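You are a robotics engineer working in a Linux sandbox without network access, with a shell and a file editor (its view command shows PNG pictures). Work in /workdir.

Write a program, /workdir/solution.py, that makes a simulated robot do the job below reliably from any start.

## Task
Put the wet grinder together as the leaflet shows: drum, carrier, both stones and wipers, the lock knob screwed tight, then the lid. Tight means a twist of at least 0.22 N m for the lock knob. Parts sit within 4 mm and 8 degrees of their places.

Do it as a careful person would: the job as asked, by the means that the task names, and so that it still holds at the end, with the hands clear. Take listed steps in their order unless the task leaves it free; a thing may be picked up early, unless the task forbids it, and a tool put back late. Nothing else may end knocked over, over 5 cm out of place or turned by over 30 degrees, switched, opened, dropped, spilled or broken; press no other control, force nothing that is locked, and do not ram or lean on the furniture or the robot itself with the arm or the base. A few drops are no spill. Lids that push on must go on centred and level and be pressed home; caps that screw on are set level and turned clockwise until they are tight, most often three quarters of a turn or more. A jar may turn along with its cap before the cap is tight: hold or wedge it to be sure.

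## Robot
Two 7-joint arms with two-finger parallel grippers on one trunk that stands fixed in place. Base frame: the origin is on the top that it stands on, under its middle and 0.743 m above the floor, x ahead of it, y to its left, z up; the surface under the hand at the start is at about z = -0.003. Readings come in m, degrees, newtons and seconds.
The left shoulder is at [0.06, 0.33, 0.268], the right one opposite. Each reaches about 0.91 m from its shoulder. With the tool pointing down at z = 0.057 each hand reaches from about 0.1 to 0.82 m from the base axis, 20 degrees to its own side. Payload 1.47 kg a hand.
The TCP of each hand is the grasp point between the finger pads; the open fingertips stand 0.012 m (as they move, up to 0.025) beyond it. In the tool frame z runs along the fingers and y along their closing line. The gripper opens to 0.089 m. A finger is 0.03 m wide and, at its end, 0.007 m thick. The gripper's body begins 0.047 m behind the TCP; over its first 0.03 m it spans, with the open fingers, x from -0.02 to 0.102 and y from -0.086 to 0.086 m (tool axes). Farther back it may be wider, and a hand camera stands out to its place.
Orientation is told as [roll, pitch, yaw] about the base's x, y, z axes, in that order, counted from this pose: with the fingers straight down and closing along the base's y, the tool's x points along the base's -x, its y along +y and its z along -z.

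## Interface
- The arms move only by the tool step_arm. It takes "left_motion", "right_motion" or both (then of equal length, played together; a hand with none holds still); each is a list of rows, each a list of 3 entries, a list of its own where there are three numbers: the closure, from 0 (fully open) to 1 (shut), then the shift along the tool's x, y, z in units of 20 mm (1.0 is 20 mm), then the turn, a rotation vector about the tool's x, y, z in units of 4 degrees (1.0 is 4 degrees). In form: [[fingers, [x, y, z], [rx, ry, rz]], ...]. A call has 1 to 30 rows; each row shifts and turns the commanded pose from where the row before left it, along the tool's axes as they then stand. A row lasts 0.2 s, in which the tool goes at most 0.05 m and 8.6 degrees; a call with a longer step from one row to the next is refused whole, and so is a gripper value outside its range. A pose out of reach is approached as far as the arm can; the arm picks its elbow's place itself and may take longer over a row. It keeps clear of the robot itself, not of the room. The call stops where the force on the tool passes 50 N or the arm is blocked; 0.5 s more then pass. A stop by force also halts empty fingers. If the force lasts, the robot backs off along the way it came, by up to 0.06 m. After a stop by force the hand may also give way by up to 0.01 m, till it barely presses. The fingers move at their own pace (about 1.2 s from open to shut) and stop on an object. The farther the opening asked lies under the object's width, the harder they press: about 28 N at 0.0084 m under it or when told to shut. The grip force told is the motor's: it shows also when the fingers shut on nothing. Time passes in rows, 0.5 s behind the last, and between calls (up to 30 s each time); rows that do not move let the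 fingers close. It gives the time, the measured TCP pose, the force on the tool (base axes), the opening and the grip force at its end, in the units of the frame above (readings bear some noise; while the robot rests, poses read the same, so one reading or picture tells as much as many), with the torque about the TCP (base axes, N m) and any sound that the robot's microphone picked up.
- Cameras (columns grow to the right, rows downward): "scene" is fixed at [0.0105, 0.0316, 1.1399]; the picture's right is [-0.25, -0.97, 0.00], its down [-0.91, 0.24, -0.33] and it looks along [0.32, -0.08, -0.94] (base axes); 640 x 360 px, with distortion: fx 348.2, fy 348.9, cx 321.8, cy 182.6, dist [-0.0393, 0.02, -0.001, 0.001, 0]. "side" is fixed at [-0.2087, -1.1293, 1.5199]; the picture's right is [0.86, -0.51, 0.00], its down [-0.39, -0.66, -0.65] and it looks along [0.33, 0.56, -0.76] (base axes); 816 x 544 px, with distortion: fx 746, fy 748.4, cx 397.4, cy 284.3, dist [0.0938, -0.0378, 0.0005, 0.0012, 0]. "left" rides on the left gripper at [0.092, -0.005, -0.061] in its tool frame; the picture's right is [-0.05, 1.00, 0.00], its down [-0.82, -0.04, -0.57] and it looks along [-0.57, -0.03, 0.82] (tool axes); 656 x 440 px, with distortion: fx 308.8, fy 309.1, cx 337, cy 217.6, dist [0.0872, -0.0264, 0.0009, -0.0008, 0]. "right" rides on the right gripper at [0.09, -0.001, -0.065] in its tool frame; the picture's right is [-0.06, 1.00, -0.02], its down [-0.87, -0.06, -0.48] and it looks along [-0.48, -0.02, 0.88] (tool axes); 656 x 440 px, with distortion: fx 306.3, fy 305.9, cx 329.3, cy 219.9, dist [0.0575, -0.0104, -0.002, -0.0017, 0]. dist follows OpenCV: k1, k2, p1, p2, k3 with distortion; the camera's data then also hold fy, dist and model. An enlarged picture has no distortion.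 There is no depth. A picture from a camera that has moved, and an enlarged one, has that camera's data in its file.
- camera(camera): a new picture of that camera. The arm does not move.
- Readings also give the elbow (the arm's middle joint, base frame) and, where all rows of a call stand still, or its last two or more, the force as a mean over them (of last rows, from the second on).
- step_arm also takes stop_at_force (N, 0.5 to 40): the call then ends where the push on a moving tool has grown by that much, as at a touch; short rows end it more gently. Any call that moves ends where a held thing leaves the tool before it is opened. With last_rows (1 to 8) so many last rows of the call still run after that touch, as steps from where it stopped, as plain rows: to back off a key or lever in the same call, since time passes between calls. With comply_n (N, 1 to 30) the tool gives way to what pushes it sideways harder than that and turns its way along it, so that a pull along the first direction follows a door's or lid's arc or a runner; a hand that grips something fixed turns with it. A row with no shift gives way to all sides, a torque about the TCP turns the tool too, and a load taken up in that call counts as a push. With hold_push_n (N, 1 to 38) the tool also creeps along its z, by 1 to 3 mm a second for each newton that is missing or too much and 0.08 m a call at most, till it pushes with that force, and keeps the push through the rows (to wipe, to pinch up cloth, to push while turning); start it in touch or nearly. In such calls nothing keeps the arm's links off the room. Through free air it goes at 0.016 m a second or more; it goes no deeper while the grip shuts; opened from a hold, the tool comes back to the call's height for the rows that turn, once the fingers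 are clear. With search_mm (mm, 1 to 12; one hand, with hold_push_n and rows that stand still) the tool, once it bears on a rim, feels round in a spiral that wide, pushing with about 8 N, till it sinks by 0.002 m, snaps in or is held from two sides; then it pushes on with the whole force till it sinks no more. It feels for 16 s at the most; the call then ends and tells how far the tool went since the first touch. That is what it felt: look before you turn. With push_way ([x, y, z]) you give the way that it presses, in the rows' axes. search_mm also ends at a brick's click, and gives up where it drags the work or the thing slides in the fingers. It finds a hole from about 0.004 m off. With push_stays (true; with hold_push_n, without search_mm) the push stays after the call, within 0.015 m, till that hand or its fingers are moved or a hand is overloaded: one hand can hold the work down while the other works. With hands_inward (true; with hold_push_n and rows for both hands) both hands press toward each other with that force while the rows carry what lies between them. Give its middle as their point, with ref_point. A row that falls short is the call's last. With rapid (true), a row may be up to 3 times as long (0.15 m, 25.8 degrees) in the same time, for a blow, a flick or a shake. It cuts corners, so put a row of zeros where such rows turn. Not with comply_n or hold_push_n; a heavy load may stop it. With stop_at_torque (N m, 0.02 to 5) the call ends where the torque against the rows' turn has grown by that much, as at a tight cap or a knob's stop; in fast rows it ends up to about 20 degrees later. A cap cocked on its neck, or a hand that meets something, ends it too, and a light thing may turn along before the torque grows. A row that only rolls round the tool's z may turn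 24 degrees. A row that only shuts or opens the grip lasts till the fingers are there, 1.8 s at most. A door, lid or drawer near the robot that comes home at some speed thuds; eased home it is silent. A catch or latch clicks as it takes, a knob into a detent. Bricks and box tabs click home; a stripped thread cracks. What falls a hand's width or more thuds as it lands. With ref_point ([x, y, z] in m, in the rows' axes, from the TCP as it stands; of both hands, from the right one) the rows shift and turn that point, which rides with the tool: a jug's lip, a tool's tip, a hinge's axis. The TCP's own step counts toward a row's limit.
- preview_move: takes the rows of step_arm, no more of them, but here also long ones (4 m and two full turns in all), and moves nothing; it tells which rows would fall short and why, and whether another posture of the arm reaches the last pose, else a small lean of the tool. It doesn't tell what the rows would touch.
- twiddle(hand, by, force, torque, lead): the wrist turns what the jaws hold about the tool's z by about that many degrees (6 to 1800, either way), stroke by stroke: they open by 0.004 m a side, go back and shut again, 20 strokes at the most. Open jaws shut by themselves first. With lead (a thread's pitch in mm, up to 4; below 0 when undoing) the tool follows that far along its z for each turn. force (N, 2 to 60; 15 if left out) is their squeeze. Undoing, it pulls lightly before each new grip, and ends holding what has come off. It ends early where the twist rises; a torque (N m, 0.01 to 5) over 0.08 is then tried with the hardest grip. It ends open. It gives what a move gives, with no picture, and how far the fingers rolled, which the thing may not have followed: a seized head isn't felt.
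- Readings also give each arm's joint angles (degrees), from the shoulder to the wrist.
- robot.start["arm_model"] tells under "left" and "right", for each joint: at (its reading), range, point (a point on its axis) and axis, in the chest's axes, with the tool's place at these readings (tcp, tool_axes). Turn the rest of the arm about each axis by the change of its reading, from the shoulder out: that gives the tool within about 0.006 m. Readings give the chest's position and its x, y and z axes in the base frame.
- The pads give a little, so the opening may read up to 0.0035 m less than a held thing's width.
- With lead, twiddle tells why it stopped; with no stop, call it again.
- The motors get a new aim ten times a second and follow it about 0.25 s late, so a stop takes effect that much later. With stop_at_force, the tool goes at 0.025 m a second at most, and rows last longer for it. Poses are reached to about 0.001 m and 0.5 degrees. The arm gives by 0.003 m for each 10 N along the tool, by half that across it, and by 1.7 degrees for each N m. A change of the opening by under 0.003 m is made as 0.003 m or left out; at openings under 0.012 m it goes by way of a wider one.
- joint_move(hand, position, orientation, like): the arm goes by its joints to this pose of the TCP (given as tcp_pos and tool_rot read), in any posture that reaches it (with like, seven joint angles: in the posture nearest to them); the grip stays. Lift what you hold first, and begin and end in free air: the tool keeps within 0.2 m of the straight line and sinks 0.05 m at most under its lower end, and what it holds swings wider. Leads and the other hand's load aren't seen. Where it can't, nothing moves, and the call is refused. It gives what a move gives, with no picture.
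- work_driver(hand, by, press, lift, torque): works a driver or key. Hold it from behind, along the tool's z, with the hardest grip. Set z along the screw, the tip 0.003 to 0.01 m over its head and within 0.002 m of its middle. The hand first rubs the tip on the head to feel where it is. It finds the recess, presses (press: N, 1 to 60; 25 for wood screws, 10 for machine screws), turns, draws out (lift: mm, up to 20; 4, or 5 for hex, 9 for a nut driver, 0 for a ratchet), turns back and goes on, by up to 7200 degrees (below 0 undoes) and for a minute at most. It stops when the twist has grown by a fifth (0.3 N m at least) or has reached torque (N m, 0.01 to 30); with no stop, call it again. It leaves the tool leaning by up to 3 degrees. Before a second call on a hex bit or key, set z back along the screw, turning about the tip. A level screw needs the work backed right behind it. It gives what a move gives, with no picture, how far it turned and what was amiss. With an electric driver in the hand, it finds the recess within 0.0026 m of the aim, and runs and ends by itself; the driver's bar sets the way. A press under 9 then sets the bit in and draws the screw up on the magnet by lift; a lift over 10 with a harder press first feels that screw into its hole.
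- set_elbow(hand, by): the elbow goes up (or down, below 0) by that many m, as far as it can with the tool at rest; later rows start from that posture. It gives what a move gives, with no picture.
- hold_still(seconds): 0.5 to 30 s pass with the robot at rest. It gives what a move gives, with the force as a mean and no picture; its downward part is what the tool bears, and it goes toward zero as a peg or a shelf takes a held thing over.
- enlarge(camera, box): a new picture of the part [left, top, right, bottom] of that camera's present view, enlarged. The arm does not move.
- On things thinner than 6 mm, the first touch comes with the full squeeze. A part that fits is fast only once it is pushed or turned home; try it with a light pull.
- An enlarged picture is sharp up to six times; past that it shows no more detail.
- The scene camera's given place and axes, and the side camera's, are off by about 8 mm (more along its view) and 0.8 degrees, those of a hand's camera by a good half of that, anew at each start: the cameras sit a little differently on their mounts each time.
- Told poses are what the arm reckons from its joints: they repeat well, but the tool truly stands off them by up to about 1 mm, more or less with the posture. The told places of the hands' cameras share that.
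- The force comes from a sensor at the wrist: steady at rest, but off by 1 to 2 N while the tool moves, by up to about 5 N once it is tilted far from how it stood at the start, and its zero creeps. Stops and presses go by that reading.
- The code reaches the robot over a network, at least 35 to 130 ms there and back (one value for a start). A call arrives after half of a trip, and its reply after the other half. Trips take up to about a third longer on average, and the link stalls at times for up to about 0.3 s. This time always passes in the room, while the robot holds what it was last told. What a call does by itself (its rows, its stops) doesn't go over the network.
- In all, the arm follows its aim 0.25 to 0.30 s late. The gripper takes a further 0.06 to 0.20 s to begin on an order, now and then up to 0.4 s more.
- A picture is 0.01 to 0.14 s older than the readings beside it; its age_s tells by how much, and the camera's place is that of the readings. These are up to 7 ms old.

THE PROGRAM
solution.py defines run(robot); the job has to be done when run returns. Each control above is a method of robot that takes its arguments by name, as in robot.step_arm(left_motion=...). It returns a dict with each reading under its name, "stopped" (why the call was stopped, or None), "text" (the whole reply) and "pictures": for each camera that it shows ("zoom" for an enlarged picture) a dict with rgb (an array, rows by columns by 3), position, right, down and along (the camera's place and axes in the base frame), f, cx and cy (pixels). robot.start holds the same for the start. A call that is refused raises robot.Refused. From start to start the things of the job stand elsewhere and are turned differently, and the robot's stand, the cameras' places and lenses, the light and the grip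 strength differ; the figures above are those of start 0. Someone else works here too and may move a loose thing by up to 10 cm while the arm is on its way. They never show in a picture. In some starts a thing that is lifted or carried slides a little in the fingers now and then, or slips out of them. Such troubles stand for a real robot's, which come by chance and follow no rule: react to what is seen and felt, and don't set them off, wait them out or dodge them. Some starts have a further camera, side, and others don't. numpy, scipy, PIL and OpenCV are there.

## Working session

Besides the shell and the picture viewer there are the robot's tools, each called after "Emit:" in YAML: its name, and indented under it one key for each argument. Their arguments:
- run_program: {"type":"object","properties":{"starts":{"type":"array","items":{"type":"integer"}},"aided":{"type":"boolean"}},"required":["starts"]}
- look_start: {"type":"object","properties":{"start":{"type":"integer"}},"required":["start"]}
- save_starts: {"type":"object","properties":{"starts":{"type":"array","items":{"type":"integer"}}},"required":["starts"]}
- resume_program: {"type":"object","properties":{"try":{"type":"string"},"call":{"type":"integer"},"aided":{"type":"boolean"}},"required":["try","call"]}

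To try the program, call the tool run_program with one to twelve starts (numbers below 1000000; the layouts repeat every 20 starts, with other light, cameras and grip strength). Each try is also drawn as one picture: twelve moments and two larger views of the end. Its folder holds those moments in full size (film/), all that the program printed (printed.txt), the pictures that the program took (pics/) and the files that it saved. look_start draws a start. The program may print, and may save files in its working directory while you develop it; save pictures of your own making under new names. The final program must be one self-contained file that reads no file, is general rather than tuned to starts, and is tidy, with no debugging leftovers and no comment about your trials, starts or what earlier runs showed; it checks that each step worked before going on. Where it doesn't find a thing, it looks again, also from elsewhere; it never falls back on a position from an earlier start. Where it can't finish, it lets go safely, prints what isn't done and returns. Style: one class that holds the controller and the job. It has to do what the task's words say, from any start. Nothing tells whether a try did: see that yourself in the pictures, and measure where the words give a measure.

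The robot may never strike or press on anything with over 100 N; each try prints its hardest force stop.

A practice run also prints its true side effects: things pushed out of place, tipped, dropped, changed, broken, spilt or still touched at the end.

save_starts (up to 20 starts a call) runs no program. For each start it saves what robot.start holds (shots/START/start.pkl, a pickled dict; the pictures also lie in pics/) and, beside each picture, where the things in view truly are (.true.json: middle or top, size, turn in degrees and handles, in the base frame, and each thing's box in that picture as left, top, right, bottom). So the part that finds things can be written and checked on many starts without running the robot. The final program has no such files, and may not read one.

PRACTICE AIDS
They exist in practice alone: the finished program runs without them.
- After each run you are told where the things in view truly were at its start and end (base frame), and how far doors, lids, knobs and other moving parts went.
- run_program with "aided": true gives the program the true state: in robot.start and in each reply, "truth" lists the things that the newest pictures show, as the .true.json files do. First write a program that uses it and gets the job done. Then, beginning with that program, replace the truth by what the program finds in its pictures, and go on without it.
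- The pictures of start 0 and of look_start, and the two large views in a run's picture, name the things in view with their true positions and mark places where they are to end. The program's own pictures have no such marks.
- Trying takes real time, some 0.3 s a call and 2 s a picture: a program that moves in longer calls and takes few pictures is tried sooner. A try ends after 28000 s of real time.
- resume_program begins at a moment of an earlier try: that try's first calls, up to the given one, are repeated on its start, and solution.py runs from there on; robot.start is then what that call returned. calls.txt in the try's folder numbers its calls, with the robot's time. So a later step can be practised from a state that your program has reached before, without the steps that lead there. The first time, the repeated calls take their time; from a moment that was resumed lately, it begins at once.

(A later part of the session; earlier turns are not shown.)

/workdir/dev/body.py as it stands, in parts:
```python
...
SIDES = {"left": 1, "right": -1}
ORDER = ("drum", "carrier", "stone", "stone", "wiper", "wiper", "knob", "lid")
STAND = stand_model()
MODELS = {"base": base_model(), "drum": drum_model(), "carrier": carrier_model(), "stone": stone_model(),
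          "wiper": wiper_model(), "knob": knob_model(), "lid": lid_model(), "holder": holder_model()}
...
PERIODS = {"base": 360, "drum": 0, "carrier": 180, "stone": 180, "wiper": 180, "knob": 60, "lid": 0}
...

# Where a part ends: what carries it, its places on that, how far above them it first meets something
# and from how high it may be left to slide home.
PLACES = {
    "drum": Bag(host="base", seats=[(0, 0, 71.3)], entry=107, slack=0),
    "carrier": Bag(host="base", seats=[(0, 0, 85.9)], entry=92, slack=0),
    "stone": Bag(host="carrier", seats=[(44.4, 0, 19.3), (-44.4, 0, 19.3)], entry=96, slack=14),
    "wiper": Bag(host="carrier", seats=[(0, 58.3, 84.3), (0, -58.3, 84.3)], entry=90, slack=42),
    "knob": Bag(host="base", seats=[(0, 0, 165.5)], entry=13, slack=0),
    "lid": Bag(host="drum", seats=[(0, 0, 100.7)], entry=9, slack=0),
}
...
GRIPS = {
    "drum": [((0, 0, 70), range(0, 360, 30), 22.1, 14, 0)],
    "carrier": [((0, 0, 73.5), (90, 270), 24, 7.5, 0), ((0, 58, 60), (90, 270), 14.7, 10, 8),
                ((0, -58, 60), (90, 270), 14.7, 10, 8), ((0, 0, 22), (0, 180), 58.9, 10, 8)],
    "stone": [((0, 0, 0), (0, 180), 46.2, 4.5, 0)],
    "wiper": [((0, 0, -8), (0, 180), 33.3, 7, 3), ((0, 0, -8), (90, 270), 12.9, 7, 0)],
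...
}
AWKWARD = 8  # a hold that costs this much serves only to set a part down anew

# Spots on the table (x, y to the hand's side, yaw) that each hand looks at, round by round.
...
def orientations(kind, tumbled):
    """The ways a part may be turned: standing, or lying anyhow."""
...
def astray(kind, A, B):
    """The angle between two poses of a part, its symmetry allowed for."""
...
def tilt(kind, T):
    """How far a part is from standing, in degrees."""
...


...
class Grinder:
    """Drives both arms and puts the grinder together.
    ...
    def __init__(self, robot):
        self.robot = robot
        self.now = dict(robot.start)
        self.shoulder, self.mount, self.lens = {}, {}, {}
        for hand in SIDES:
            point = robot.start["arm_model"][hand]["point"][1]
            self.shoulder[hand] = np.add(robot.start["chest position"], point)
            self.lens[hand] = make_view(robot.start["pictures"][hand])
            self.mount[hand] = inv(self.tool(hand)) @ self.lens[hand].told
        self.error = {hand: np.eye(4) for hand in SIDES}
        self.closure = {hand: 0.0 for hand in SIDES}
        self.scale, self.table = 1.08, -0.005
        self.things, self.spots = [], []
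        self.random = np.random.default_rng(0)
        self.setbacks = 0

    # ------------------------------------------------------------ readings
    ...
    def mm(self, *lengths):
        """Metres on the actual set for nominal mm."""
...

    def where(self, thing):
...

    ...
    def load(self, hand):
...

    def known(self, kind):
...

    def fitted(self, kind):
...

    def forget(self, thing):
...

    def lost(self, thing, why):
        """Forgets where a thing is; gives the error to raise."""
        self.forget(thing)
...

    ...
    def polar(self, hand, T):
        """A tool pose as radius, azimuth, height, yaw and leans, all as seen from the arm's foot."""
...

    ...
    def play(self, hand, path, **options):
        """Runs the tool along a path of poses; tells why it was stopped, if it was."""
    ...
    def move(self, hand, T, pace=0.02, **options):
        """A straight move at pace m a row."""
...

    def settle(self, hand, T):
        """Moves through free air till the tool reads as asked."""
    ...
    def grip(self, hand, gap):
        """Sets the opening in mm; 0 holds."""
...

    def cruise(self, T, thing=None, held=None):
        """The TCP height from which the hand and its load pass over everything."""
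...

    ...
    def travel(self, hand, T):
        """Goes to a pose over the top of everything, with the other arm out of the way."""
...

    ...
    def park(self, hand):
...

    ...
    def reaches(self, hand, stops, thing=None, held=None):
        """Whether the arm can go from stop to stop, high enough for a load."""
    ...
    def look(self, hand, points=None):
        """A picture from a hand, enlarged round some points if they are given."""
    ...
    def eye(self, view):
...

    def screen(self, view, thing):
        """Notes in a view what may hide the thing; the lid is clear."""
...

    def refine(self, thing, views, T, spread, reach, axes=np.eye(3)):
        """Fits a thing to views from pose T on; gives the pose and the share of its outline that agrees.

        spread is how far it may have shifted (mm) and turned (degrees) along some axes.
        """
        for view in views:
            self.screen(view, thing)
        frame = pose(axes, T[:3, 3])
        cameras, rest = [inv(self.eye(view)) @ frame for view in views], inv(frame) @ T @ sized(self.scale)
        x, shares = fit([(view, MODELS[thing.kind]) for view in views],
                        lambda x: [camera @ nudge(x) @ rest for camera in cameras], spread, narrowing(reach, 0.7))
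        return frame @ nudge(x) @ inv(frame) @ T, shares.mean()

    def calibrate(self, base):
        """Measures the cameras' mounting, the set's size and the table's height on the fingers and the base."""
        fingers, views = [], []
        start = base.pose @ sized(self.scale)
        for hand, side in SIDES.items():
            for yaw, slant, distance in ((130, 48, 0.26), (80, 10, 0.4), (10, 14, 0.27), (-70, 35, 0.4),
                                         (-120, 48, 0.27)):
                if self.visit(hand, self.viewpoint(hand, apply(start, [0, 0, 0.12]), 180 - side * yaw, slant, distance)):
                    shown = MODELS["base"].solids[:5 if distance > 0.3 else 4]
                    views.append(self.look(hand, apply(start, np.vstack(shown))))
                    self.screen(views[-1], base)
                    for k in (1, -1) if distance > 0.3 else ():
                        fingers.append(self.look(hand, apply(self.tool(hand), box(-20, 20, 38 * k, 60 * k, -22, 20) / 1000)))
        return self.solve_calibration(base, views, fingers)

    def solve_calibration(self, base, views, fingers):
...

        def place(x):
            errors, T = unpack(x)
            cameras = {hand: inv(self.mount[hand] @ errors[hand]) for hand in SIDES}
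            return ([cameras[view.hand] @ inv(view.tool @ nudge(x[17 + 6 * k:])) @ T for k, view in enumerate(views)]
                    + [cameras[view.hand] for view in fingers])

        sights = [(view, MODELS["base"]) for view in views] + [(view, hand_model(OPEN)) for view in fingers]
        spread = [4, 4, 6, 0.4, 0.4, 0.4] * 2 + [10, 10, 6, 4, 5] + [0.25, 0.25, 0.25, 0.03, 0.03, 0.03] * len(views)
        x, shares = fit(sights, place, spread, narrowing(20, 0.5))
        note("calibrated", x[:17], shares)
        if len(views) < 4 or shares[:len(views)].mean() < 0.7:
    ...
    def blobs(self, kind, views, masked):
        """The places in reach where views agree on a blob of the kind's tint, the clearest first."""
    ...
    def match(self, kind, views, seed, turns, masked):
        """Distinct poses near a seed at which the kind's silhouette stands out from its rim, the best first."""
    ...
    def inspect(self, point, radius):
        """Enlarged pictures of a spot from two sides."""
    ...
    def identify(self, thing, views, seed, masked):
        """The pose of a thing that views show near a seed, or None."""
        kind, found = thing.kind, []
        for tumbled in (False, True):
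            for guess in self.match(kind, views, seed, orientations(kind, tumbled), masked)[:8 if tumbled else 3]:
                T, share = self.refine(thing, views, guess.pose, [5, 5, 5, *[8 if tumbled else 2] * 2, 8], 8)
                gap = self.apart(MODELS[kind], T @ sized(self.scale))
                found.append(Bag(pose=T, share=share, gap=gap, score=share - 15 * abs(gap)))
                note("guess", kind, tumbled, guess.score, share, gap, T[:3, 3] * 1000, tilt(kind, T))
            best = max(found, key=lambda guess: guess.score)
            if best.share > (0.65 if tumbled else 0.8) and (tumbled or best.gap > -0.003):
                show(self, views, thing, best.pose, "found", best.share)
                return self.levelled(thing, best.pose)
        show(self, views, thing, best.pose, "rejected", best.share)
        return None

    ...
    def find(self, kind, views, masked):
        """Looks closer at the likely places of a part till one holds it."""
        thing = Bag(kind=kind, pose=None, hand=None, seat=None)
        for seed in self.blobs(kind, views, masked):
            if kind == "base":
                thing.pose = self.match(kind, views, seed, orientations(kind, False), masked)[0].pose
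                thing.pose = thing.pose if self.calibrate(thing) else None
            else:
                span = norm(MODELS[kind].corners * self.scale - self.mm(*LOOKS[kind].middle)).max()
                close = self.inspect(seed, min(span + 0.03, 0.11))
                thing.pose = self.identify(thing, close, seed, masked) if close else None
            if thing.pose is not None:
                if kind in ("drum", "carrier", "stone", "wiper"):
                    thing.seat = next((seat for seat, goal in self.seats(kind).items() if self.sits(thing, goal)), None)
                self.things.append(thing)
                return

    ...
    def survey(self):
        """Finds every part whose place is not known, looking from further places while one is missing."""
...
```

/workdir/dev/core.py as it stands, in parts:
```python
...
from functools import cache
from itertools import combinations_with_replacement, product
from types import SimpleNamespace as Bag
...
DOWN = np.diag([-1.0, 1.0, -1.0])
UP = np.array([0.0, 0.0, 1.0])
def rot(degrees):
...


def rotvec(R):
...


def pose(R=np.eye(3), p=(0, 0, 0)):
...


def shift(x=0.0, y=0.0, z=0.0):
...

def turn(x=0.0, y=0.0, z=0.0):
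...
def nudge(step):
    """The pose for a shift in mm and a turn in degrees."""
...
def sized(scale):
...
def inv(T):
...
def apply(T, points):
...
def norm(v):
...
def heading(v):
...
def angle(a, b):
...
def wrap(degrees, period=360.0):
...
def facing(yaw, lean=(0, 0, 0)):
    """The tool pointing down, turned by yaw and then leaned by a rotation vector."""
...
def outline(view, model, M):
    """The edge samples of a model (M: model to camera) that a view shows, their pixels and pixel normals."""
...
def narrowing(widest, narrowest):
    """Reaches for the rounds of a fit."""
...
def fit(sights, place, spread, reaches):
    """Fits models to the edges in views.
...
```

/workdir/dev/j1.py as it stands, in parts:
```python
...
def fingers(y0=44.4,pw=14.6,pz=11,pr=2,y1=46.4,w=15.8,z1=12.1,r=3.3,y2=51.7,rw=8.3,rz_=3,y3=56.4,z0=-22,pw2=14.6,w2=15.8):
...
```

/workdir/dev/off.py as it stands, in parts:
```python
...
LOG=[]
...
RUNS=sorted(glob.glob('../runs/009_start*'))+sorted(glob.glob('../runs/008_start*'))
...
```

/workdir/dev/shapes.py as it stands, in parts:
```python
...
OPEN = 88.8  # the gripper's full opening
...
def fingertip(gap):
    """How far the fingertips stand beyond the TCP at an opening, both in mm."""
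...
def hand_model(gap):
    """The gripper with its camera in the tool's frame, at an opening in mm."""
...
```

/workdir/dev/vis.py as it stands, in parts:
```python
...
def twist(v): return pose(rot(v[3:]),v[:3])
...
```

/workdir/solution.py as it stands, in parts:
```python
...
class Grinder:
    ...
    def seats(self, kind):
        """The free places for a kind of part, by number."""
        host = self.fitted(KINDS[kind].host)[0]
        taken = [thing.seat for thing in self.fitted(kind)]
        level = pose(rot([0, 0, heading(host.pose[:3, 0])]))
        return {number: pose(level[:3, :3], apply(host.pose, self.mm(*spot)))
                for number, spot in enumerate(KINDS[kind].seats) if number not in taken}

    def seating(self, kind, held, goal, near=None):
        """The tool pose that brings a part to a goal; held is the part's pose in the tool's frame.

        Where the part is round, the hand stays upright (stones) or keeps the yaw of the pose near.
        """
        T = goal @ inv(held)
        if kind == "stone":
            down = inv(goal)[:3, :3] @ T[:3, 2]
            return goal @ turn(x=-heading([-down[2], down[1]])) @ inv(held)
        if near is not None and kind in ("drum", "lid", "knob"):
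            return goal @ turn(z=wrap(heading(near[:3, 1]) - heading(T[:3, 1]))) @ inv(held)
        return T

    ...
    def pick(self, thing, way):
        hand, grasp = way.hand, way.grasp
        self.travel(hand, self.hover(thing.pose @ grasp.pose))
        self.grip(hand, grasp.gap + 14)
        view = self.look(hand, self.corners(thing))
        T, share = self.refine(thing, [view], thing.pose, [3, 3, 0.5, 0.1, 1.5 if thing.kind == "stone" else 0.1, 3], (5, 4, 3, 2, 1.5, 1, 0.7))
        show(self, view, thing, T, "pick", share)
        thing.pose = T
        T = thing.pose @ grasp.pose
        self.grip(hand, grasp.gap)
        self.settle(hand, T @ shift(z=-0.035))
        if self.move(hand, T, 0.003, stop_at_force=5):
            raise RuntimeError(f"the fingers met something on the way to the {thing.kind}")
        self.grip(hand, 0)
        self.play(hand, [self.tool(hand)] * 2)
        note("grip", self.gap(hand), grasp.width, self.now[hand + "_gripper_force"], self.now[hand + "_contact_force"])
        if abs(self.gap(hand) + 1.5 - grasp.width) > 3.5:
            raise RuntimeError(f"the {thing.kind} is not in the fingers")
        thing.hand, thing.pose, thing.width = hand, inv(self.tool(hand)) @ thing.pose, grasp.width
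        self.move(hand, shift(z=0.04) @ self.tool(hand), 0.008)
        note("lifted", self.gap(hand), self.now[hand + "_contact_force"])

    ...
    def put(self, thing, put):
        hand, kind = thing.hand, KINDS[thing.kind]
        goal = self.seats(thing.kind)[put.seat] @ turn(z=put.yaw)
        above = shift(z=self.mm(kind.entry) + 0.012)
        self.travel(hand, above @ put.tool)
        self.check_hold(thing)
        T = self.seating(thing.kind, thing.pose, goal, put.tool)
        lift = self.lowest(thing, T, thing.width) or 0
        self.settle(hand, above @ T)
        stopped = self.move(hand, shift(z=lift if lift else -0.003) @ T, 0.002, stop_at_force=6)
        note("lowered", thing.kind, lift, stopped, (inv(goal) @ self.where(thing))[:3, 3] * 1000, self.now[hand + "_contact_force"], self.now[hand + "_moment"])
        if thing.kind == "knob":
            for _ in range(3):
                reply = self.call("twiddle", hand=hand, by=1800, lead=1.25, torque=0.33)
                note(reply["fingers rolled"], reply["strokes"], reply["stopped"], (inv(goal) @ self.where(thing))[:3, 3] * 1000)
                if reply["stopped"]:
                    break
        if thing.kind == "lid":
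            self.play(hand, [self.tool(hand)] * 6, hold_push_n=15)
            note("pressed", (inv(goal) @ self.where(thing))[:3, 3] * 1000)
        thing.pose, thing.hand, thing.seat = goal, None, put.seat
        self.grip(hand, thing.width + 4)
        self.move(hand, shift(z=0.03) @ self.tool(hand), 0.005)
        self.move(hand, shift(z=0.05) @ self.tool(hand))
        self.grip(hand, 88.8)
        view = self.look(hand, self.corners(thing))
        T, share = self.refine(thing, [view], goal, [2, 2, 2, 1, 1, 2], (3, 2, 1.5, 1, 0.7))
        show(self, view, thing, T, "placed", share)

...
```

View /workdir/dev/m.png

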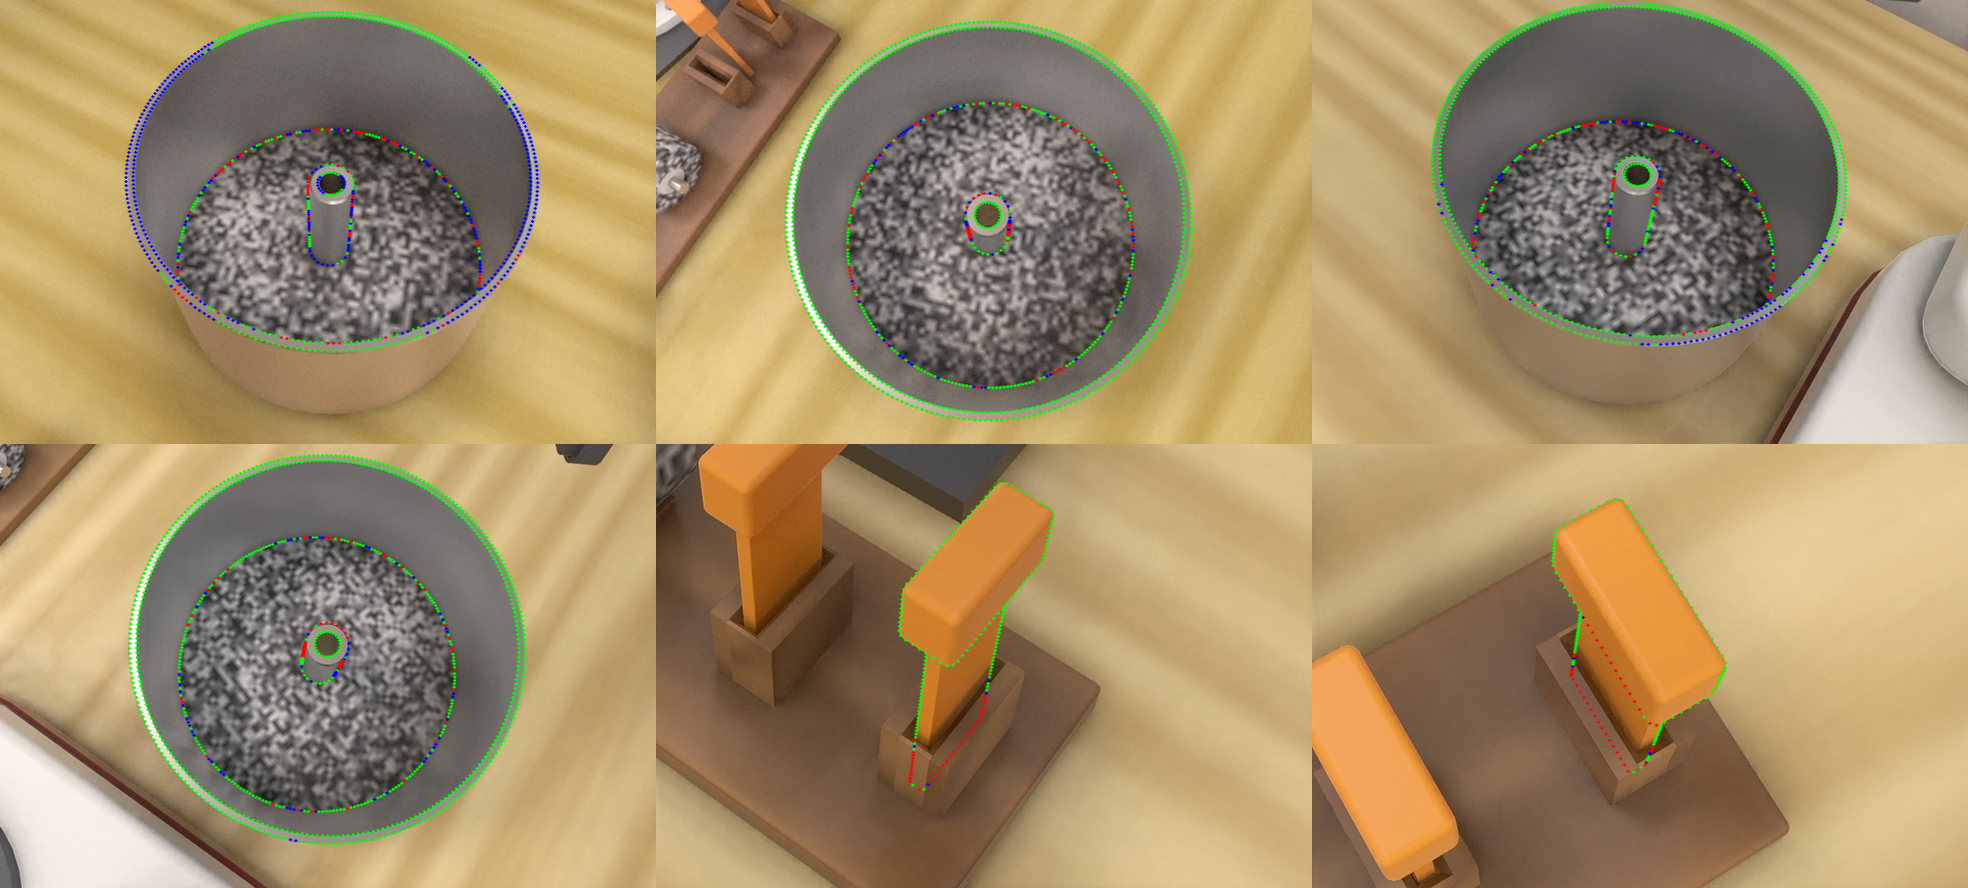

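```bash
cd /workdir/dev && python - <<'E'
s=open('body.py').read()
a=s.index("        x, shares = fit([(view, MODELS[thing.kind]) for view in views],")
b=s.index("    def calibrate(")
s=s[:a]+'''
        def place(x):
            slips = [shift(*x[6 + 2 * k:8 + 2 * k] / 1000) for k in range(len(views))]
            return [slip @ camera @ nudge(x) @ rest for slip, camera in zip(slips, cameras)]

        slack = [0.3 if len(views) > 1 else 0.01] * 2 * len(views)
        x, shares = fit([(view, MODELS[thing.kind]) for view in views], place, [*spread, *slack], narrowing(reach, 0.7))
        return frame @ nudge(x) @ inv(frame) @ T, shares.mean()

'''+s[b:]
s=s.replace("if best.share > (0.65 if tumbled else 0.8) and","if best.share > (0.6 if tumbled else 0.68) and")
s=s.replace('''# Where a part ends: what carries it, its places on that, how far above them it first meets something
# and from how high it may be left to slide home.''','''# Where a part ends: what carries it, its places on that, how far above them it first meets something,
# how high the hand may plan to let it slide home, and below which height it has surely gone in.''')
for k,v in (("entry=107, slack=0",3),("entry=92, slack=0",3.5),("entry=96, slack=14",16),("entry=90, slack=42",60),("entry=13, slack=0",11.3),("entry=9, slack=0",3)):
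    s=s.replace(k+")",k+", taken=%s)"%v)
s=s.replace("entry=13, slack","entry=30, slack")
s=s.replace('''        thing = Bag(kind=kind, pose=None, hand=None, seat=None)''','''        thing = Bag(kind=kind, pose=None, hand=None, seat=0 if kind == "base" else None)''')
s=s.replace("        self.setbacks = 0\n","        self.tries = 0\n")
s=s.replace('''AWKWARD = 8  # a hold that costs this much serves only to set a part down anew
''','''AWKWARD = 8  # a grip that costs this much serves only to set a part down anew
STEEPEST = 56  # how far the tool may lean, in degrees
PITCH, TORQUE = 1.25, 0.33  # the lock knob's thread in mm, and the twist that it is given in N m
PATIENCE = 8  # tries for one part
''')
open('body.py','w').write(s)
E
cat > body2.py <<'E'

    # ------------------------------------------------------------ planning

    def seats(self, kind):
        """The free places for a kind of part, by number."""
        taken = [thing.seat for thing in self.fitted(kind)]
        return {number: pose(rot([0, 0, heading(host.pose[:3, 0])]), apply(host.pose, self.mm(*spot)))
                for host in self.fitted(PLACES[kind].host)
                for number, spot in enumerate(PLACES[kind].seats) if number not in taken}

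    def sits(self, thing, goal):
        return norm((thing.pose - goal)[:3, 3]) < 0.0035 and astray(thing.kind, thing.pose, goal) < 6

    def hover(self, T):
        return T @ shift(z=-0.06)

    def holds(self, thing):
        """The ways in which a hand might take a thing, the easiest first."""
        found = []
        for point, yaws, width, depth, cost in GRIPS[thing.kind]:
            width *= self.scale
            for yaw, lean, roll in product(yaws, range(-180, 180, 9), (0, 10, -10, 20, -20)[:5 if thing.kind == "stone" else 1]):
                at = thing.pose @ pose(facing(yaw), self.mm(*point)) @ turn(x=roll) @ turn(y=lean)
                slope = angle(at[:3, 2], -UP)
                T = at @ shift(z=self.mm(depth) * (1 - slope / 70) - fingertip(width) / 1000)
                for hand in SIDES if slope < STEEPEST else ():
                    strain = max(self.strain(hand, T), self.strain(hand, self.hover(T)))
                    strain += 10 * max(0, norm(apply(T, [0.1, 0, -0.08])[:2] - self.shoulder[hand][:2]) - 0.5)
                    chance = self.random.uniform(0, min(max(self.tries - 2, 0), 3))
                    found.append(Bag(cost=cost + strain + abs(lean) / 20 + slope / 20 + chance, hand=hand, tool=T,
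                                     width=width, awkward=cost >= AWKWARD, height=at[2, 3], gap=None))
        return sorted((hold for hold in found if hold.cost < np.inf), key=lambda hold: hold.cost)

    def clear(self, thing, hold):
        """Raises a hold off what the thing lies on and chooses the opening; tells whether the hand has room."""
        if hold.gap is None:
            hold.gap = 0
            spare = hold.height - 0.003 - apply(hold.tool, hand_model(round(hold.width)).solids[1])[:, 2].min()
            raised = (shift(z=up) @ hold.tool for up in np.arange(0, max(spare, 0.001), 0.001))
            T = next((T for T in raised if self.room(T, hold.width, thing) > 0.0015), None)
            if T is not None:
                way = [T @ shift(z=-back) for back in (0, 0.008, 0.02, 0.04)]
                way += [shift(z=up) @ self.hover(T) for up in np.arange(5) * 0.04]
                room, gap = max((min(self.room(step, gap) for step in way), gap)
                                for gap in (min(hold.width + 16, OPEN), hold.width + 8))
                if room > 0.001 and all(self.room(shift(z=up) @ T, hold.width, thing) > 0.001 for up in (0.02, 0.05, 0.1)):
                    hold.tool, hold.gap, hold.held = T, gap, inv(T) @ thing.pose
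                    hold.cost += max(0, 0.005 - room) * 500
        return hold.gap > 0

    def seating(self, kind, held, goal, near=None):
        """The tool pose that brings a part to a goal; held is the part's pose in the tool's frame.

        Where the part is round, the hand stays upright (stones) or keeps the yaw of the pose near.
        """
        T = goal @ inv(held)
        if kind == "stone":
            down = inv(goal)[:3, :3] @ T[:3, 2]
            return goal @ turn(x=-heading([-down[2], down[1]])) @ inv(held)
        if near is not None and kind in ("drum", "lid", "knob"):
            return goal @ turn(z=wrap(heading(near[:3, 1]) - heading(T[:3, 1]))) @ inv(held)
        return T

    def lowest(self, thing, T, held, width):
        """How far above pose T the hand has room to let go of a thing; None if it cannot be fitted so."""
        if thing.kind == "knob" and (norm(held[:2, 3]) > 0.002 or angle(held[:3, 2], -UP) > 4):
            return None
        for lift in np.arange(0, self.mm(PLACES[thing.kind].slack) + 1e-4, 0.001):
            if all(self.room(shift(z=lift + more) @ T, width + 4, thing) > 0.001 for more in (0, 0.01, 0.03)):
                return lift
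        return None

    def effort(self, hand, T, thing, held):
        """The strain of bringing a load down to a pose."""
        if angle(T[:3, 2], -UP) > STEEPEST:
            return np.inf
        top = shift(z=max(0, self.cruise(T, thing, held) - T[2, 3])) @ T
        return max(self.strain(hand, T), self.strain(hand, top))

    def puts(self, thing, hold):
        """The ways to fit a held thing, the easiest first."""
        found = []
        for seat, goal in () if hold.awkward else self.seats(thing.kind).items():
            for yaw in range(0, 360, 180 if PERIODS[thing.kind] == 180 else 30):
                T = self.seating(thing.kind, hold.held, goal @ turn(z=yaw))
                found.append(Bag(cost=self.effort(hold.hand, T, thing, hold.held), seat=seat, yaw=yaw, tool=T))
        for put in sorted((put for put in found if put.cost < np.inf), key=lambda put: put.cost):
            lift = self.lowest(thing, put.tool, hold.held, hold.width)
            if lift is not None:
                put.cost += lift * 100
                yield put

    def rests(self, thing, hold):
        """The ways to set a held thing down on a free spot, the most upright first."""
        others = np.vstack([STAND.cloud] + [apply(other.pose @ sized(self.scale), MODELS[other.kind].cloud)
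                                            for other in self.things if not other.hand and other is not thing])
        need = np.ptp(MODELS[thing.kind].corners, axis=0).max() * self.scale / 2 + 0.01
        free = [(norm(others[:, :2] - spot[:2]).min() - need, spot) for spot in self.spots]
        spots = sorted(((abs(norm((spot - self.shoulder[hold.hand])[:2]) - 0.33) * 5 - min(gap, 0.1) * 20, list(spot))
                        for gap, spot in free if gap > 0))[:2]
        found = []
        for lean in range(-54, 55, 6):
            T = pose(DOWN) @ turn(y=lean)
            corners = self.corners(thing, T @ hold.held)
            T = shift(*-corners.mean(0)[:2], -corners[:, 2].min()) @ T
            if apply(T, hand_model(round(hold.width)).corners)[:, 2].min() > 0.001:
                for (cost, spot), yaw in product(spots, range(0, 360, 30)):
                    there = shift(*spot) @ turn(z=yaw) @ T
                    cost += 2 + tilt(thing.kind, T @ hold.held) / 4 + self.effort(hold.hand, there, thing, hold.held)
                    found.append(Bag(cost=cost, seat=None, tool=there))
        for rest in sorted((rest for rest in found if rest.cost < np.inf), key=lambda rest: rest.cost)[:40]:
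            way = [self.hover(rest.tool), *(shift(z=up) @ rest.tool for up in (0.002, 0.05, 0.1, 0.15))]
            if all(self.room(step, hold.width + 8, thing) > 0.002 for step in way):
                yield rest

    def reachable(self, thing, hold, options):
        """The first of a few ways to put a held thing that the arm can go."""
        return next((put for put in islice(options(thing, hold), 3)
                     if self.reaches(hold.hand, [put.tool], thing, hold.held)), None)

    def plan(self, things):
        """Chooses one of the things and a hold by which it can be fitted or, failing that, set down better."""
        holds = sorted(((thing, hold) for thing in things for hold in self.holds(thing)), key=lambda pair: pair[1].cost)
        for options in (self.puts, self.rests):
            ways = []
            for thing, hold in holds:
                if len(ways) >= 10 and hold.cost > min(way.cost for way in ways):
                    break
                if self.clear(thing, hold):
                    ways += [Bag(cost=hold.cost + put.cost, thing=thing, hold=hold) for put in islice(options(thing, hold), 1)]
            for way in sorted(ways, key=lambda way: way.cost)[:15]:
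                thing, hold = way.thing, way.hold
                if (self.reaches(hold.hand, [self.hover(hold.tool), hold.tool], thing, hold.held)
                        and self.reachable(thing, hold, options)):
                    note("plan", thing.kind, hold.hand, options.__name__, way.cost, hold.width, hold.gap, self.polar(hold.hand, hold.tool))
                    return thing, hold
        raise self.lost(things[0], "cannot be taken where it lies")

    # ------------------------------------------------------------ checking

    def measure(self, hand, thing, spread, points=None):
        """Takes a thing's pose anew from a hand's picture; tells whether it is about where it was."""
        view = self.look(hand, self.corners(thing) if points is None else points)
        T, share = self.refine(thing, [view], thing.pose, spread, 5)
        show(self, [view], thing, T, "measure", share)
        if share > 0.55:
            thing.pose = T
        return share > 0.55

    def holding(self, thing):
        return self.gap(thing.hand) > thing.hold.width / 2

    def measure_hold(self, thing):
        """Measures how a thing lies in the fingers; tells whether the picture agrees with any such hold."""
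        if not self.holding(thing):
            raise self.lost(thing, "slipped out of the fingers")
        tool, view = self.tool(thing.hand), self.look(thing.hand, self.corners(thing))
        pads = shift(z=0.015)
        starts = [pads @ nudge([x, 0, z, 0, pitch, 0]) @ inv(pads) @ thing.pose
                  for x, z, pitch in product((0, -6, 6), (0, 7), (0, -12, 12))]
        starts += [thing.pose @ turn(z=30)] * (thing.kind == "knob")
        best, most = None, 0
        for number, start in enumerate(starts):
            spread = [3, 0.3, 3, 0.5, 5, 5 if thing.kind == "knob" else 0.5]
            T, share = self.refine(thing, [view], tool @ start, spread, 5, tool[:3, :3])
            if share > most + (0.04 if number else 0):
                best, most = T, share
            if most > 0.8:
                break
        show(self, [view], thing, tool @ thing.pose if best is None else best, "hold", most)
        if most > 0.55:
            thing.pose = thing.hold.held = inv(tool) @ best
        return most > 0.55

    def feel_stone(self, hand, goal):
        """Whether the shut fingers find the top of a stone where it belongs."""
        self.grip(hand, 0)

        def over():
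            return apply(self.tool(hand), hand_model(0).corners)[:, 2].min() - goal[2, 3] - self.mm(23.1)

        start = self.tool(hand)
        touched = self.move(hand, shift(z=-over() - 0.005) @ start, 0.002, stop_at_force=3)
        off = over()
        note("felt", touched, off * 1000)
        self.move(hand, start, 0.008)
        return bool(touched) and abs(off) < 0.0035

    def review(self):
        """Checks from two sides that everything that the lid will cover is in its place."""
        views = self.inspect(self.fitted("knob")[0].pose[:3, 3], self.mm(85))
        for kind in ("drum", "carrier", "wiper", "knob") if views else ():
            for thing in self.fitted(kind):
                T, share = self.refine(thing, views, thing.pose, [2, 2, 2, 1, 1, 15 if kind == "knob" else 2], 4)
                show(self, views, thing, T, "review", share)
                host = self.fitted(PLACES[kind].host)[0].pose
                if share < 0.5 or norm(T[:3, 3] - apply(host, self.mm(*PLACES[kind].seats[thing.seat]))) > 0.0035:
                    raise self.lost(thing, "is not in its place")
                thing.pose = T

    # ------------------------------------------------------------ handling

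    def pick(self, thing, hold):
        hand = hold.hand
        self.grip(hand, hold.gap)
        self.travel(hand, self.hover(hold.tool))
        if not self.measure(hand, thing, [3, 3, 0.4, 0.3, 0.3, 3]):
            raise self.lost(thing, "is no longer where it was")
        T = thing.pose @ inv(hold.held)
        self.settle(hand, self.hover(T))
        self.move(hand, T, 0.004, stop_at_force=5)
        if norm((self.tool(hand) - T)[:3, 3]) < 0.004:
            self.grip(hand, 0)
            self.play(hand, [self.tool(hand)] * 2)
            thing.hand, thing.hold, thing.pose = hand, hold, inv(self.tool(hand)) @ thing.pose
            note("grip", self.gap(hand), hold.width, self.now[hand + "_gripper_force"], self.now[hand + "_contact_force"])
            if abs(self.gap(hand) - hold.width) < 6.5 and self.measure_hold(thing):
                return
            self.grip(hand, hold.gap)
        self.forget(thing)
        self.move(hand, self.hover(self.tool(hand)), 0.008)
        raise RuntimeError(f"the fingers missed the {thing.kind}")

    def lift(self, thing):
        hand = thing.hand
        stopped = self.move(hand, shift(z=0.04) @ self.tool(hand), 0.006, stop_at_force=30)
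        note("lifted", self.gap(hand), self.now[hand + "_contact_force"], stopped)
        if not self.holding(thing):
            raise self.lost(thing, "slipped out of the fingers")
        if stopped:
            self.let_go(thing)
            raise RuntimeError(f"the {thing.kind} is caught")

    def let_go(self, thing):
        """Opens, draws back and forgets the thing, which may settle anyhow."""
        hand = thing.hand
        self.forget(thing)
        self.grip(hand, thing.hold.gap)
        self.move(hand, self.hover(self.tool(hand)), 0.008)

    def set_down(self, thing):
        rest = self.reachable(thing, thing.hold, self.rests)
        T = rest.tool if rest else thing.hold.tool
        note("set down", thing.kind, rest and rest.cost, tilt(thing.kind, T @ thing.pose), self.polar(thing.hand, T))
        self.travel(thing.hand, shift(z=0.04) @ T)
        self.move(thing.hand, shift(z=-0.01) @ T, 0.003, stop_at_force=4)
        self.let_go(thing)

    def lower(self, thing, put, search):
        """One try at bringing a thing down into its place; gives the goal if it went in or left the fingers."""
        hand, kind, place = thing.hand, thing.kind, PLACES[thing.kind]
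        if not self.measure_hold(thing):
            thing.hold.awkward = True
            raise RuntimeError(f"the {kind} has shifted in the fingers")
        host = self.fitted(place.host)[0]
        if kind == "knob":
            thread = apply(host.pose @ sized(self.scale), MODELS["base"].solids[3])
            self.measure(hand, host, [1.5, 1.5, 0.1, 0.01, 0.01, 0.01], thread)
        elif place.host != "base":
            self.measure(hand, host, [1.5, 1.5, 0.3, 0.5, 0.5, 2])
        goal = self.seats(kind)[put.seat] @ turn(z=put.yaw)
        T = self.seating(kind, thing.pose, goal, put.tool)
        lift = self.lowest(thing, T, thing.pose, thing.hold.width)
        if lift is None:
            thing.hold.awkward = self.tries > 2
            raise RuntimeError(f"the {kind} cannot be fitted as it is held")
        top, bottom = T[2, 3] + self.mm(place.entry) + 0.012, T[2, 3] + (lift or -0.003)

        def level(z):
            return shift(z=z - self.tool(hand)[2, 3]) @ self.tool(hand)

        def done():
            return not self.holding(thing) or self.tool(hand)[2, 3] - T[2, 3] < self.mm(place.taken)

        self.settle(hand, shift(z=top - T[2, 3]) @ T)
        stopped = self.move(hand, shift(z=bottom - T[2, 3]) @ T, 0.002, stop_at_force=6)
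        note("lowered", kind, lift, stopped, (inv(goal) @ self.where(thing))[:3, 3] * 1000, self.now[hand + "_contact_force"], self.now[hand + "_moment"])
        if search and not done():
            self.play(hand, [self.tool(hand)] * 2, hold_push_n=8, search_mm=4, push_way=list(-self.tool(hand)[2, :3]))
            note("searched", self.now["text"][:300])
            if not done():
                self.move(hand, level(bottom), 0.002, stop_at_force=6)
            note("lowered", kind, (inv(goal) @ self.where(thing))[:3, 3] * 1000, self.now[hand + "_contact_force"])
        if done():
            return goal
        self.move(hand, level(top), 0.005, stop_at_force=30)
        return None

    def tighten(self, hand):
        """Turns the knob in the fingers till it takes the full twist."""
        for _ in range(8):
            reply = self.call("twiddle", hand=hand, by=1800, lead=PITCH, torque=TORQUE)
            note("twiddle", reply["fingers rolled"], reply["stopped"], self.tool(hand)[2, 3] * 1000)
            if reply["stopped"]:
                return "rose to the torque" in reply["stopped"]
        return False

    def secure(self, thing, seat, goal):
        """Screws or presses a thing home, lets go and checks that it sits."""
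        hand, kind, fast = thing.hand, thing.kind, True
        gripped = self.holding(thing)
        if kind == "knob":
            fast = gripped and self.tighten(hand)
        elif kind == "lid":
            fast = gripped and not self.play(hand, [self.tool(hand)] * 8, hold_push_n=25)
            note("pressed", (inv(goal) @ self.where(thing))[:3, 3] * 1000, self.now[hand + "_contact_force"])
        thing.pose, thing.hand, thing.seat = goal, None, seat
        if gripped:
            self.grip(hand, thing.hold.width + 4)
        self.move(hand, shift(z=0.04) @ self.tool(hand), 0.005)
        felt = kind == "stone" and self.feel_stone(hand, goal)
        self.move(hand, shift(z=0.04) @ self.tool(hand))
        self.grip(hand, OPEN)
        if kind == "knob":
            thing.pose = goal @ turn(z=heading((inv(goal) @ self.tool(hand))[:3, 0]))
        seen = self.measure(hand, thing, [2, 2, 2, 1, 1, 10 if kind == "knob" else 2]) and norm((thing.pose - goal)[:3, 3]) < 0.0035
        if kind == "stone":
            thing.pose, seen = goal, felt
        if not (fast and seen):
            raise self.lost(thing, "did not go home")

    def on_thread(self, thing):
        """Whether the thing is the knob and already sits on the shaft."""
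        seat = self.seats("knob").get(0)
        off = (self.where(thing) - seat)[:3, 3]
        return thing.kind == "knob" and norm(off[:2]) < 0.003 and off[2] < self.mm(PLACES["knob"].taken)

    def install(self, kind):
        """Takes a part, unless one is held already, and fits it or sets it down so that it can be fitted."""
        thing = next((thing for thing in self.things if thing.hand), None)
        if thing is None:
            if kind == "lid":
                self.review()
            thing, hold = self.plan([thing for thing in self.known(kind) if thing.seat is None])
            self.pick(thing, hold)
            if kind == "knob" and self.on_thread(thing):
                return self.secure(thing, 0, self.seats(kind)[0])
            self.lift(thing)
        put = self.reachable(thing, thing.hold, self.puts)
        if put is None:
            return self.set_down(thing)
        self.travel(thing.hand, shift(z=self.mm(PLACES[thing.kind].entry) + 0.012) @ put.tool)
        for attempt in range(3):
            goal = self.lower(thing, put, attempt > 0 and thing.kind != "stone")
            if goal is not None:
                return self.secure(thing, put.seat, goal)
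        thing.hold.awkward = True
        raise RuntimeError(f"the {thing.kind} does not go in")

    # ------------------------------------------------------------ the order of work

    def to_do(self):
        return [kind for number, kind in enumerate(ORDER) if len(self.fitted(kind)) <= ORDER[:number].count(kind)]

    def assemble(self):
        """Fits the parts in their order, trying again after a mishap."""
        fewest = len(ORDER)
        while self.to_do() and self.tries < PATIENCE:
            self.tries += 1
            try:
                self.survey()
                if self.to_do():
                    self.install(self.to_do()[0])
            except (RuntimeError, self.robot.Refused) as mishap:
                print(f"Trying again: {mishap}")
                note("MISHAP", str(mishap))
                self.things = [thing for thing in self.things if not thing.hand or self.holding(thing)]
            if len(self.to_do()) < fewest:
                fewest, self.tries = len(self.to_do()), 0

    def run(self):
        try:
            self.assemble()
        except LookupError as problem:
            print(f"Giving up: {problem}")
        for hand in SIDES:
            try:
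                if self.load(hand):
                    self.set_down(self.load(hand))
                self.park(hand)
            except (RuntimeError, self.robot.Refused) as problem:
                print(f"The {hand} hand is not put away: {problem}")
        print(f"Not fitted: {', '.join(self.to_do())}" if self.to_do() else "The grinder is assembled.")


def run(robot):
    Grinder(robot).run()
E
sed -i 's/from itertools import combinations_with_replacement, product/from itertools import combinations_with_replacement, islice, product/' core.py
cat > tail.py <<'E'


# ---- dev tail
import pickle,time
np.set_printoptions(suppress=True,linewidth=200,precision=2)
COUNT=[0,0]
def note(*a): print('[%d]'%COUNT[1],*[round(float(x),4) if isinstance(x,(float,np.floating)) else x[:75] if isinstance(x,str) and x.startswith('stopped in') else x for x in a],file=open('log.txt','a'))
def show(g,views,thing,T,tag,share):
    ims=[]
    for view in views[:2]:
        im=(255*(view.rgb/255.)**0.7).astype(np.uint8)[...,::-1].copy()
        for p in outline(view,MODELS[thing.kind],inv(g.eye(view))@T@sized(g.scale))[1]: cv2.circle(im,(int(p[0]*16),int(p[1]*16)),10,(0,255,0),-1,cv2.LINE_AA,4)
        ims.append(cv2.resize(im[::-1,::-1],(656,440)))
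    im=np.hstack(ims); cv2.putText(im,'%s %s %.2f'%(tag,thing.kind,share),(5,22),0,.8,(0,255,255),2)
    cv2.imwrite('v%03d_%s_%s.jpg'%(COUNT[0],tag,thing.kind),im)
    if thing.pose is None: d=np.r_[T[:3,3]*1000,tilt(thing.kind,T),heading(T[:3,0])]
    else:
        W=g.where(thing); A=g.tool(thing.hand)[:3,:3] if thing.hand else np.eye(3); d=np.r_[A.T@(T-W)[:3,3]*1000,A.T@rotvec(T@inv(W))]
    note('v%03d'%COUNT[0],tag,thing.kind,'share %.2f'%share,d); COUNT[0]+=1
    if share<0.7 or tag=='rejected' or (tag=='found' and tilt(thing.kind,T)>10):
        for v in views: v.image=None; v.screens=[]
        pickle.dump(dict(views=views,T=T,thing=thing,state={k:v for k,v in vars(g).items() if k not in('robot','lens','now')},now={k:v for k,v in g.now.items() if k!='pictures'}),open('d%03d.pkl'%(COUNT[0]-1),'wb'))
        for v in views: v.image=cv2.GaussianBlur(np.sqrt(v.rgb.astype(np.float32)/255),(0,0),0.8)
_call=Grinder.call
def call(self,control,**k):
    r=_call(self,control,**k)
    for key in r:
        if ('sound' in key or 'heard' in key) and r[key]: note('SOUND',r[key])
    if control=='step_arm' and r['stopped'] and 'stop_at_force' not in k: note('STOP',r['stopped'])
    return r
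Grinder.call=call
class Counted:
    def __init__(s,r): s._r=r
    def __getattr__(s,k):
        f=getattr(s._r,k)
        if k in('start','Refused'): return f
        def g(**a): COUNT[1]+=1; return f(**a)
        return g
_install=Grinder.install
def install(self,kind):
    pickle.dump({k:v for k,v in vars(self).items() if k not in('robot','lens','now')},open('state%04d.pkl'%COUNT[1],'wb'))
    note('== install',kind,'try',self.tries,'cpu %.0f'%time.process_time()); return _install(self,kind)
Grinder.install=install
def setup(g): pass
def run(robot):
    import traceback
    t=time.time(); g=Grinder(Counted(robot))
    try: setup(g); g.run()
    except Exception:
        note('EXC',traceback.format_exc()[-900:]); print('EXC',traceback.format_exc()[-300:])
    note('real',time.time()-t,'cpu',time.process_time())
E
cat > build.sh <<'E'
#!/bin/sh
# dev build; extra files (hooks) may be given
cd /workdir/dev && cat core.py shapes.py body.py body2.py tail.py "$@" > ../solution.py && python -c "import ast;ast.parse(open('../solution.py').read())" && echo built
E
chmod +x build.sh; ./build.sh
cat > t9.py <<'E'
import off
from off import *
rng=np.random.default_rng(1)
# base match + calibration from scratch, offline
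for r in RUNS:
    g,V,T=load(r); B=T['base'][0]; s=g.scale; E=g.error; t0=time.time()
    g.scale,g.table,g.error=1.08,-0.005,{h:np.eye(4) for h in SIDES}
    W=[v for v in V if v.name.startswith('over')]
    seed=next(g.blobs('base',W,('base',))); P=g.match('base',W,seed,orientations('base',False),('base',))[0].pose
    th=Bag(kind='base',pose=P,hand=None,seat=0); vs=[v for v in V if v.name.startswith('base')]
    for v in vs: g.screen(v,th)
    ok=g.solve_calibration(th,vs,[])
    print(r[-2:],'s %.3f'%s,(P-B)[:3,3]*1000,'%.1f'%astray('base',P,B),ok,'%.3f'%g.scale,(th.pose-B)[:3,3]*1000,'%.2f'%off.LOG[-1][2].mean(),'%.0fs'%(time.time()-t0))
E
python t9.py; python t6.py
```

```text
built
40 s 0.998 [-12.88   1.68  -1.81] 0.3 True 1.000 [-0.07 -0.13  0.09] 0.94 3s
41 s 1.094 [ 5.53  5.81 -1.09] 1.0 True 1.095 [ 0.01 -0.03  0.45] 0.96 4s
43 s 1.079 [  7.4    8.78 -17.88] 7.1 True 1.078 [ 0.03 -0.15 -0.15] 0.94 4s
44 s 1.113 [-8.83  3.57 34.89] 2.4 True 1.113 [-0.04 -0.04  0.62] 0.95 3s
45 s 1.036 [ -1.03  -9.53 -15.11] 0.1 True 1.037 [ 0.03  0.02 -0.76] 0.95 4s
46 s 1.016 [-2.49  2.02 -8.01] 0.9 True 1.017 [ 0.02  0.01 -0.44] 0.95 3s
49 s 1.128 [ 3.73 -1.82  4.58] 0.2 True 1.127 [ 0.06 -0.03 -0.47] 0.93 3s
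51 s 1.080 [  4.81   0.54 -22.13] 0.0 True 1.080 [-0.03 -0.01  0.72] 0.94 3s
52 s 1.157 [20.54 -5.69 -8.11] 0.4 True 1.159 [-0.05 -0.01 -0.29] 0.94 4s
59 s 1.003 [-12.68   2.39  -3.5 ] 1.4 True 1.002 [ 0.03 -0.01  0.13] 0.95 4s
27 s 1.118 [ 11.42  -3.1  -13.22] 1.7 True 1.113 [-0.01 -0.03  1.01] 0.95 4s
32 s 1.158 [12.62 -2.44  1.05] 0.5 True 1.133 [ 0.06 -0.04  3.68] 0.93 4s
40 dr 1.3  0d 0.84/-|li 1.7  0d 0.97/-|ca 1.6  0d 0.88/0.14|kn 1.2  0d 1.00/0.99|st 1.1  0d 0.94/0.53|st 0.5  0d 0.92/0.53|wi 1.2  0d 0.97/0.97|wi 0.5  0d 0.85/0.85 3s
41 dr 0.5  0d 0.82/-|li 1.1  0d 0.98/-|ca 0.6  0d 0.94/0.17|kn 0.4  0d 0.98/0.90|st 1.2  0d 0.89/0.47|st 0.6  0d 0.96/0.40|wi 0.5  0d 0.72/0.72|wi 0.5  0d 0.78/0.78 3s
43 dr 0.8  0d 0.83/-|li 1.8  0d 0.98/-|ca 1.9  0d 0.91/0.16|kn 0.8  0d 0.97/0.97|st 0.7  0d 0.93/0.42|st 0.7  0d 0.95/0.47|wi 0.6  0d 0.92/0.92|wi 0.8  0d 0.83/0.78 3s
44 dr 0.3  0d 0.83/-|li 0.9  0d 0.97/-|ca 0.6  0d 0.90/0.13|kn 1.0  1d 0.98/0.97|st 0.5  0d 0.92/0.47|st 0.4  0d 0.94/0.52|wi 0.8  1d 0.76/0.76|wi 0.7  0d 0.92/0.89 3s
45 dr 1.0  0d 0.82/-|li 0.4  0d 0.97/-|ca 1.1  0d 0.85/0.15|kn 0.6  0d 0.99/0.96|st 0.9  0d 0.92/0.91|st 1.3  1d 0.95/0.95|wi 30.6 13d 0.98/0.77|wi 1.8  0d 0.93/0.93 3s
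46 dr 0.6  0d 0.83/-|li 1.0  0d 0.97/-|ca 0.8  0d 0.91/0.16|kn 0.7  0d 0.97/0.93|st 0.9  0d 0.91/0.48|st 1.1  0d 0.92/0.50|wi 49.4  0d 0.92/0.74|wi 0.2  0d 0.81/0.81 3s
49 dr 0.9  0d 0.79/-|li 0.6  0d 0.96/-|ca 1.2  0d 0.88/0.14|kn 0.8  0d 0.99/0.99|st 0.8  0d 0.93/0.42|st 0.6  1d 0.92/0.48|wi 1.2  0d 0.93/0.93|wi 1.0  0d 0.95/0.56 3s
51 dr 0.7  0d 0.80/-|li 0.7  0d 0.98/-|ca 0.3  0d 0.91/0.18|kn 0.5  1d 0.97/0.96|st 0.5  0d 0.92/0.52|st 0.5  0d 0.93/0.53|wi 0.8  1d 0.91/0.91|wi 0.4  0d 0.85/0.84 3s
52 dr 0.9  0d 0.84/-|li 0.5  0d 0.81/-|ca 0.7  0d 0.85/0.17|kn 0.4  0d 1.00/0.99|st 0.4  0d 0.92/0.45|st 0.5  0d 0.79/0.41|wi 0.8  0d 0.79/0.79|wi 1.0  0d 0.79/0.79 3s
59 dr 0.2  0d 0.82/-|li 0.1  0d 0.97/-|ca 0.2  0d 0.89/0.15|kn 1.3  1d 1.00/0.99|st 0.5  0d 0.93/0.93|st 0.3  0d 0.92/0.48|wi 1.3  0d 0.76/0.72|wi 0.9  0d 0.81/0.47 3s
27 dr 0.7  0d 0.86/-|li 1.5  0d 0.96/-|ca 0.7  0d 0.87/0.13|kn 1.0  1d 0.99/0.51|st 1.3  0d 0.93/0.42|st 0.3  0d 0.93/0.50|wi 37.6  5d 0.85/0.80|wi NONE 0.41/0.39T 9s
32 dr 1.4  0d 0.83/-|li 0.9  0d 0.98/-|ca 0.7  0d 0.87/0.18|kn 0.4  0d 0.99/0.77|st 1.6  0d 0.88/0.47|st 1.2  0d 0.80/0.37|wi 1.7  0d 0.84/0.84|wi 0.5  0d 0.82/0.82 3s
```

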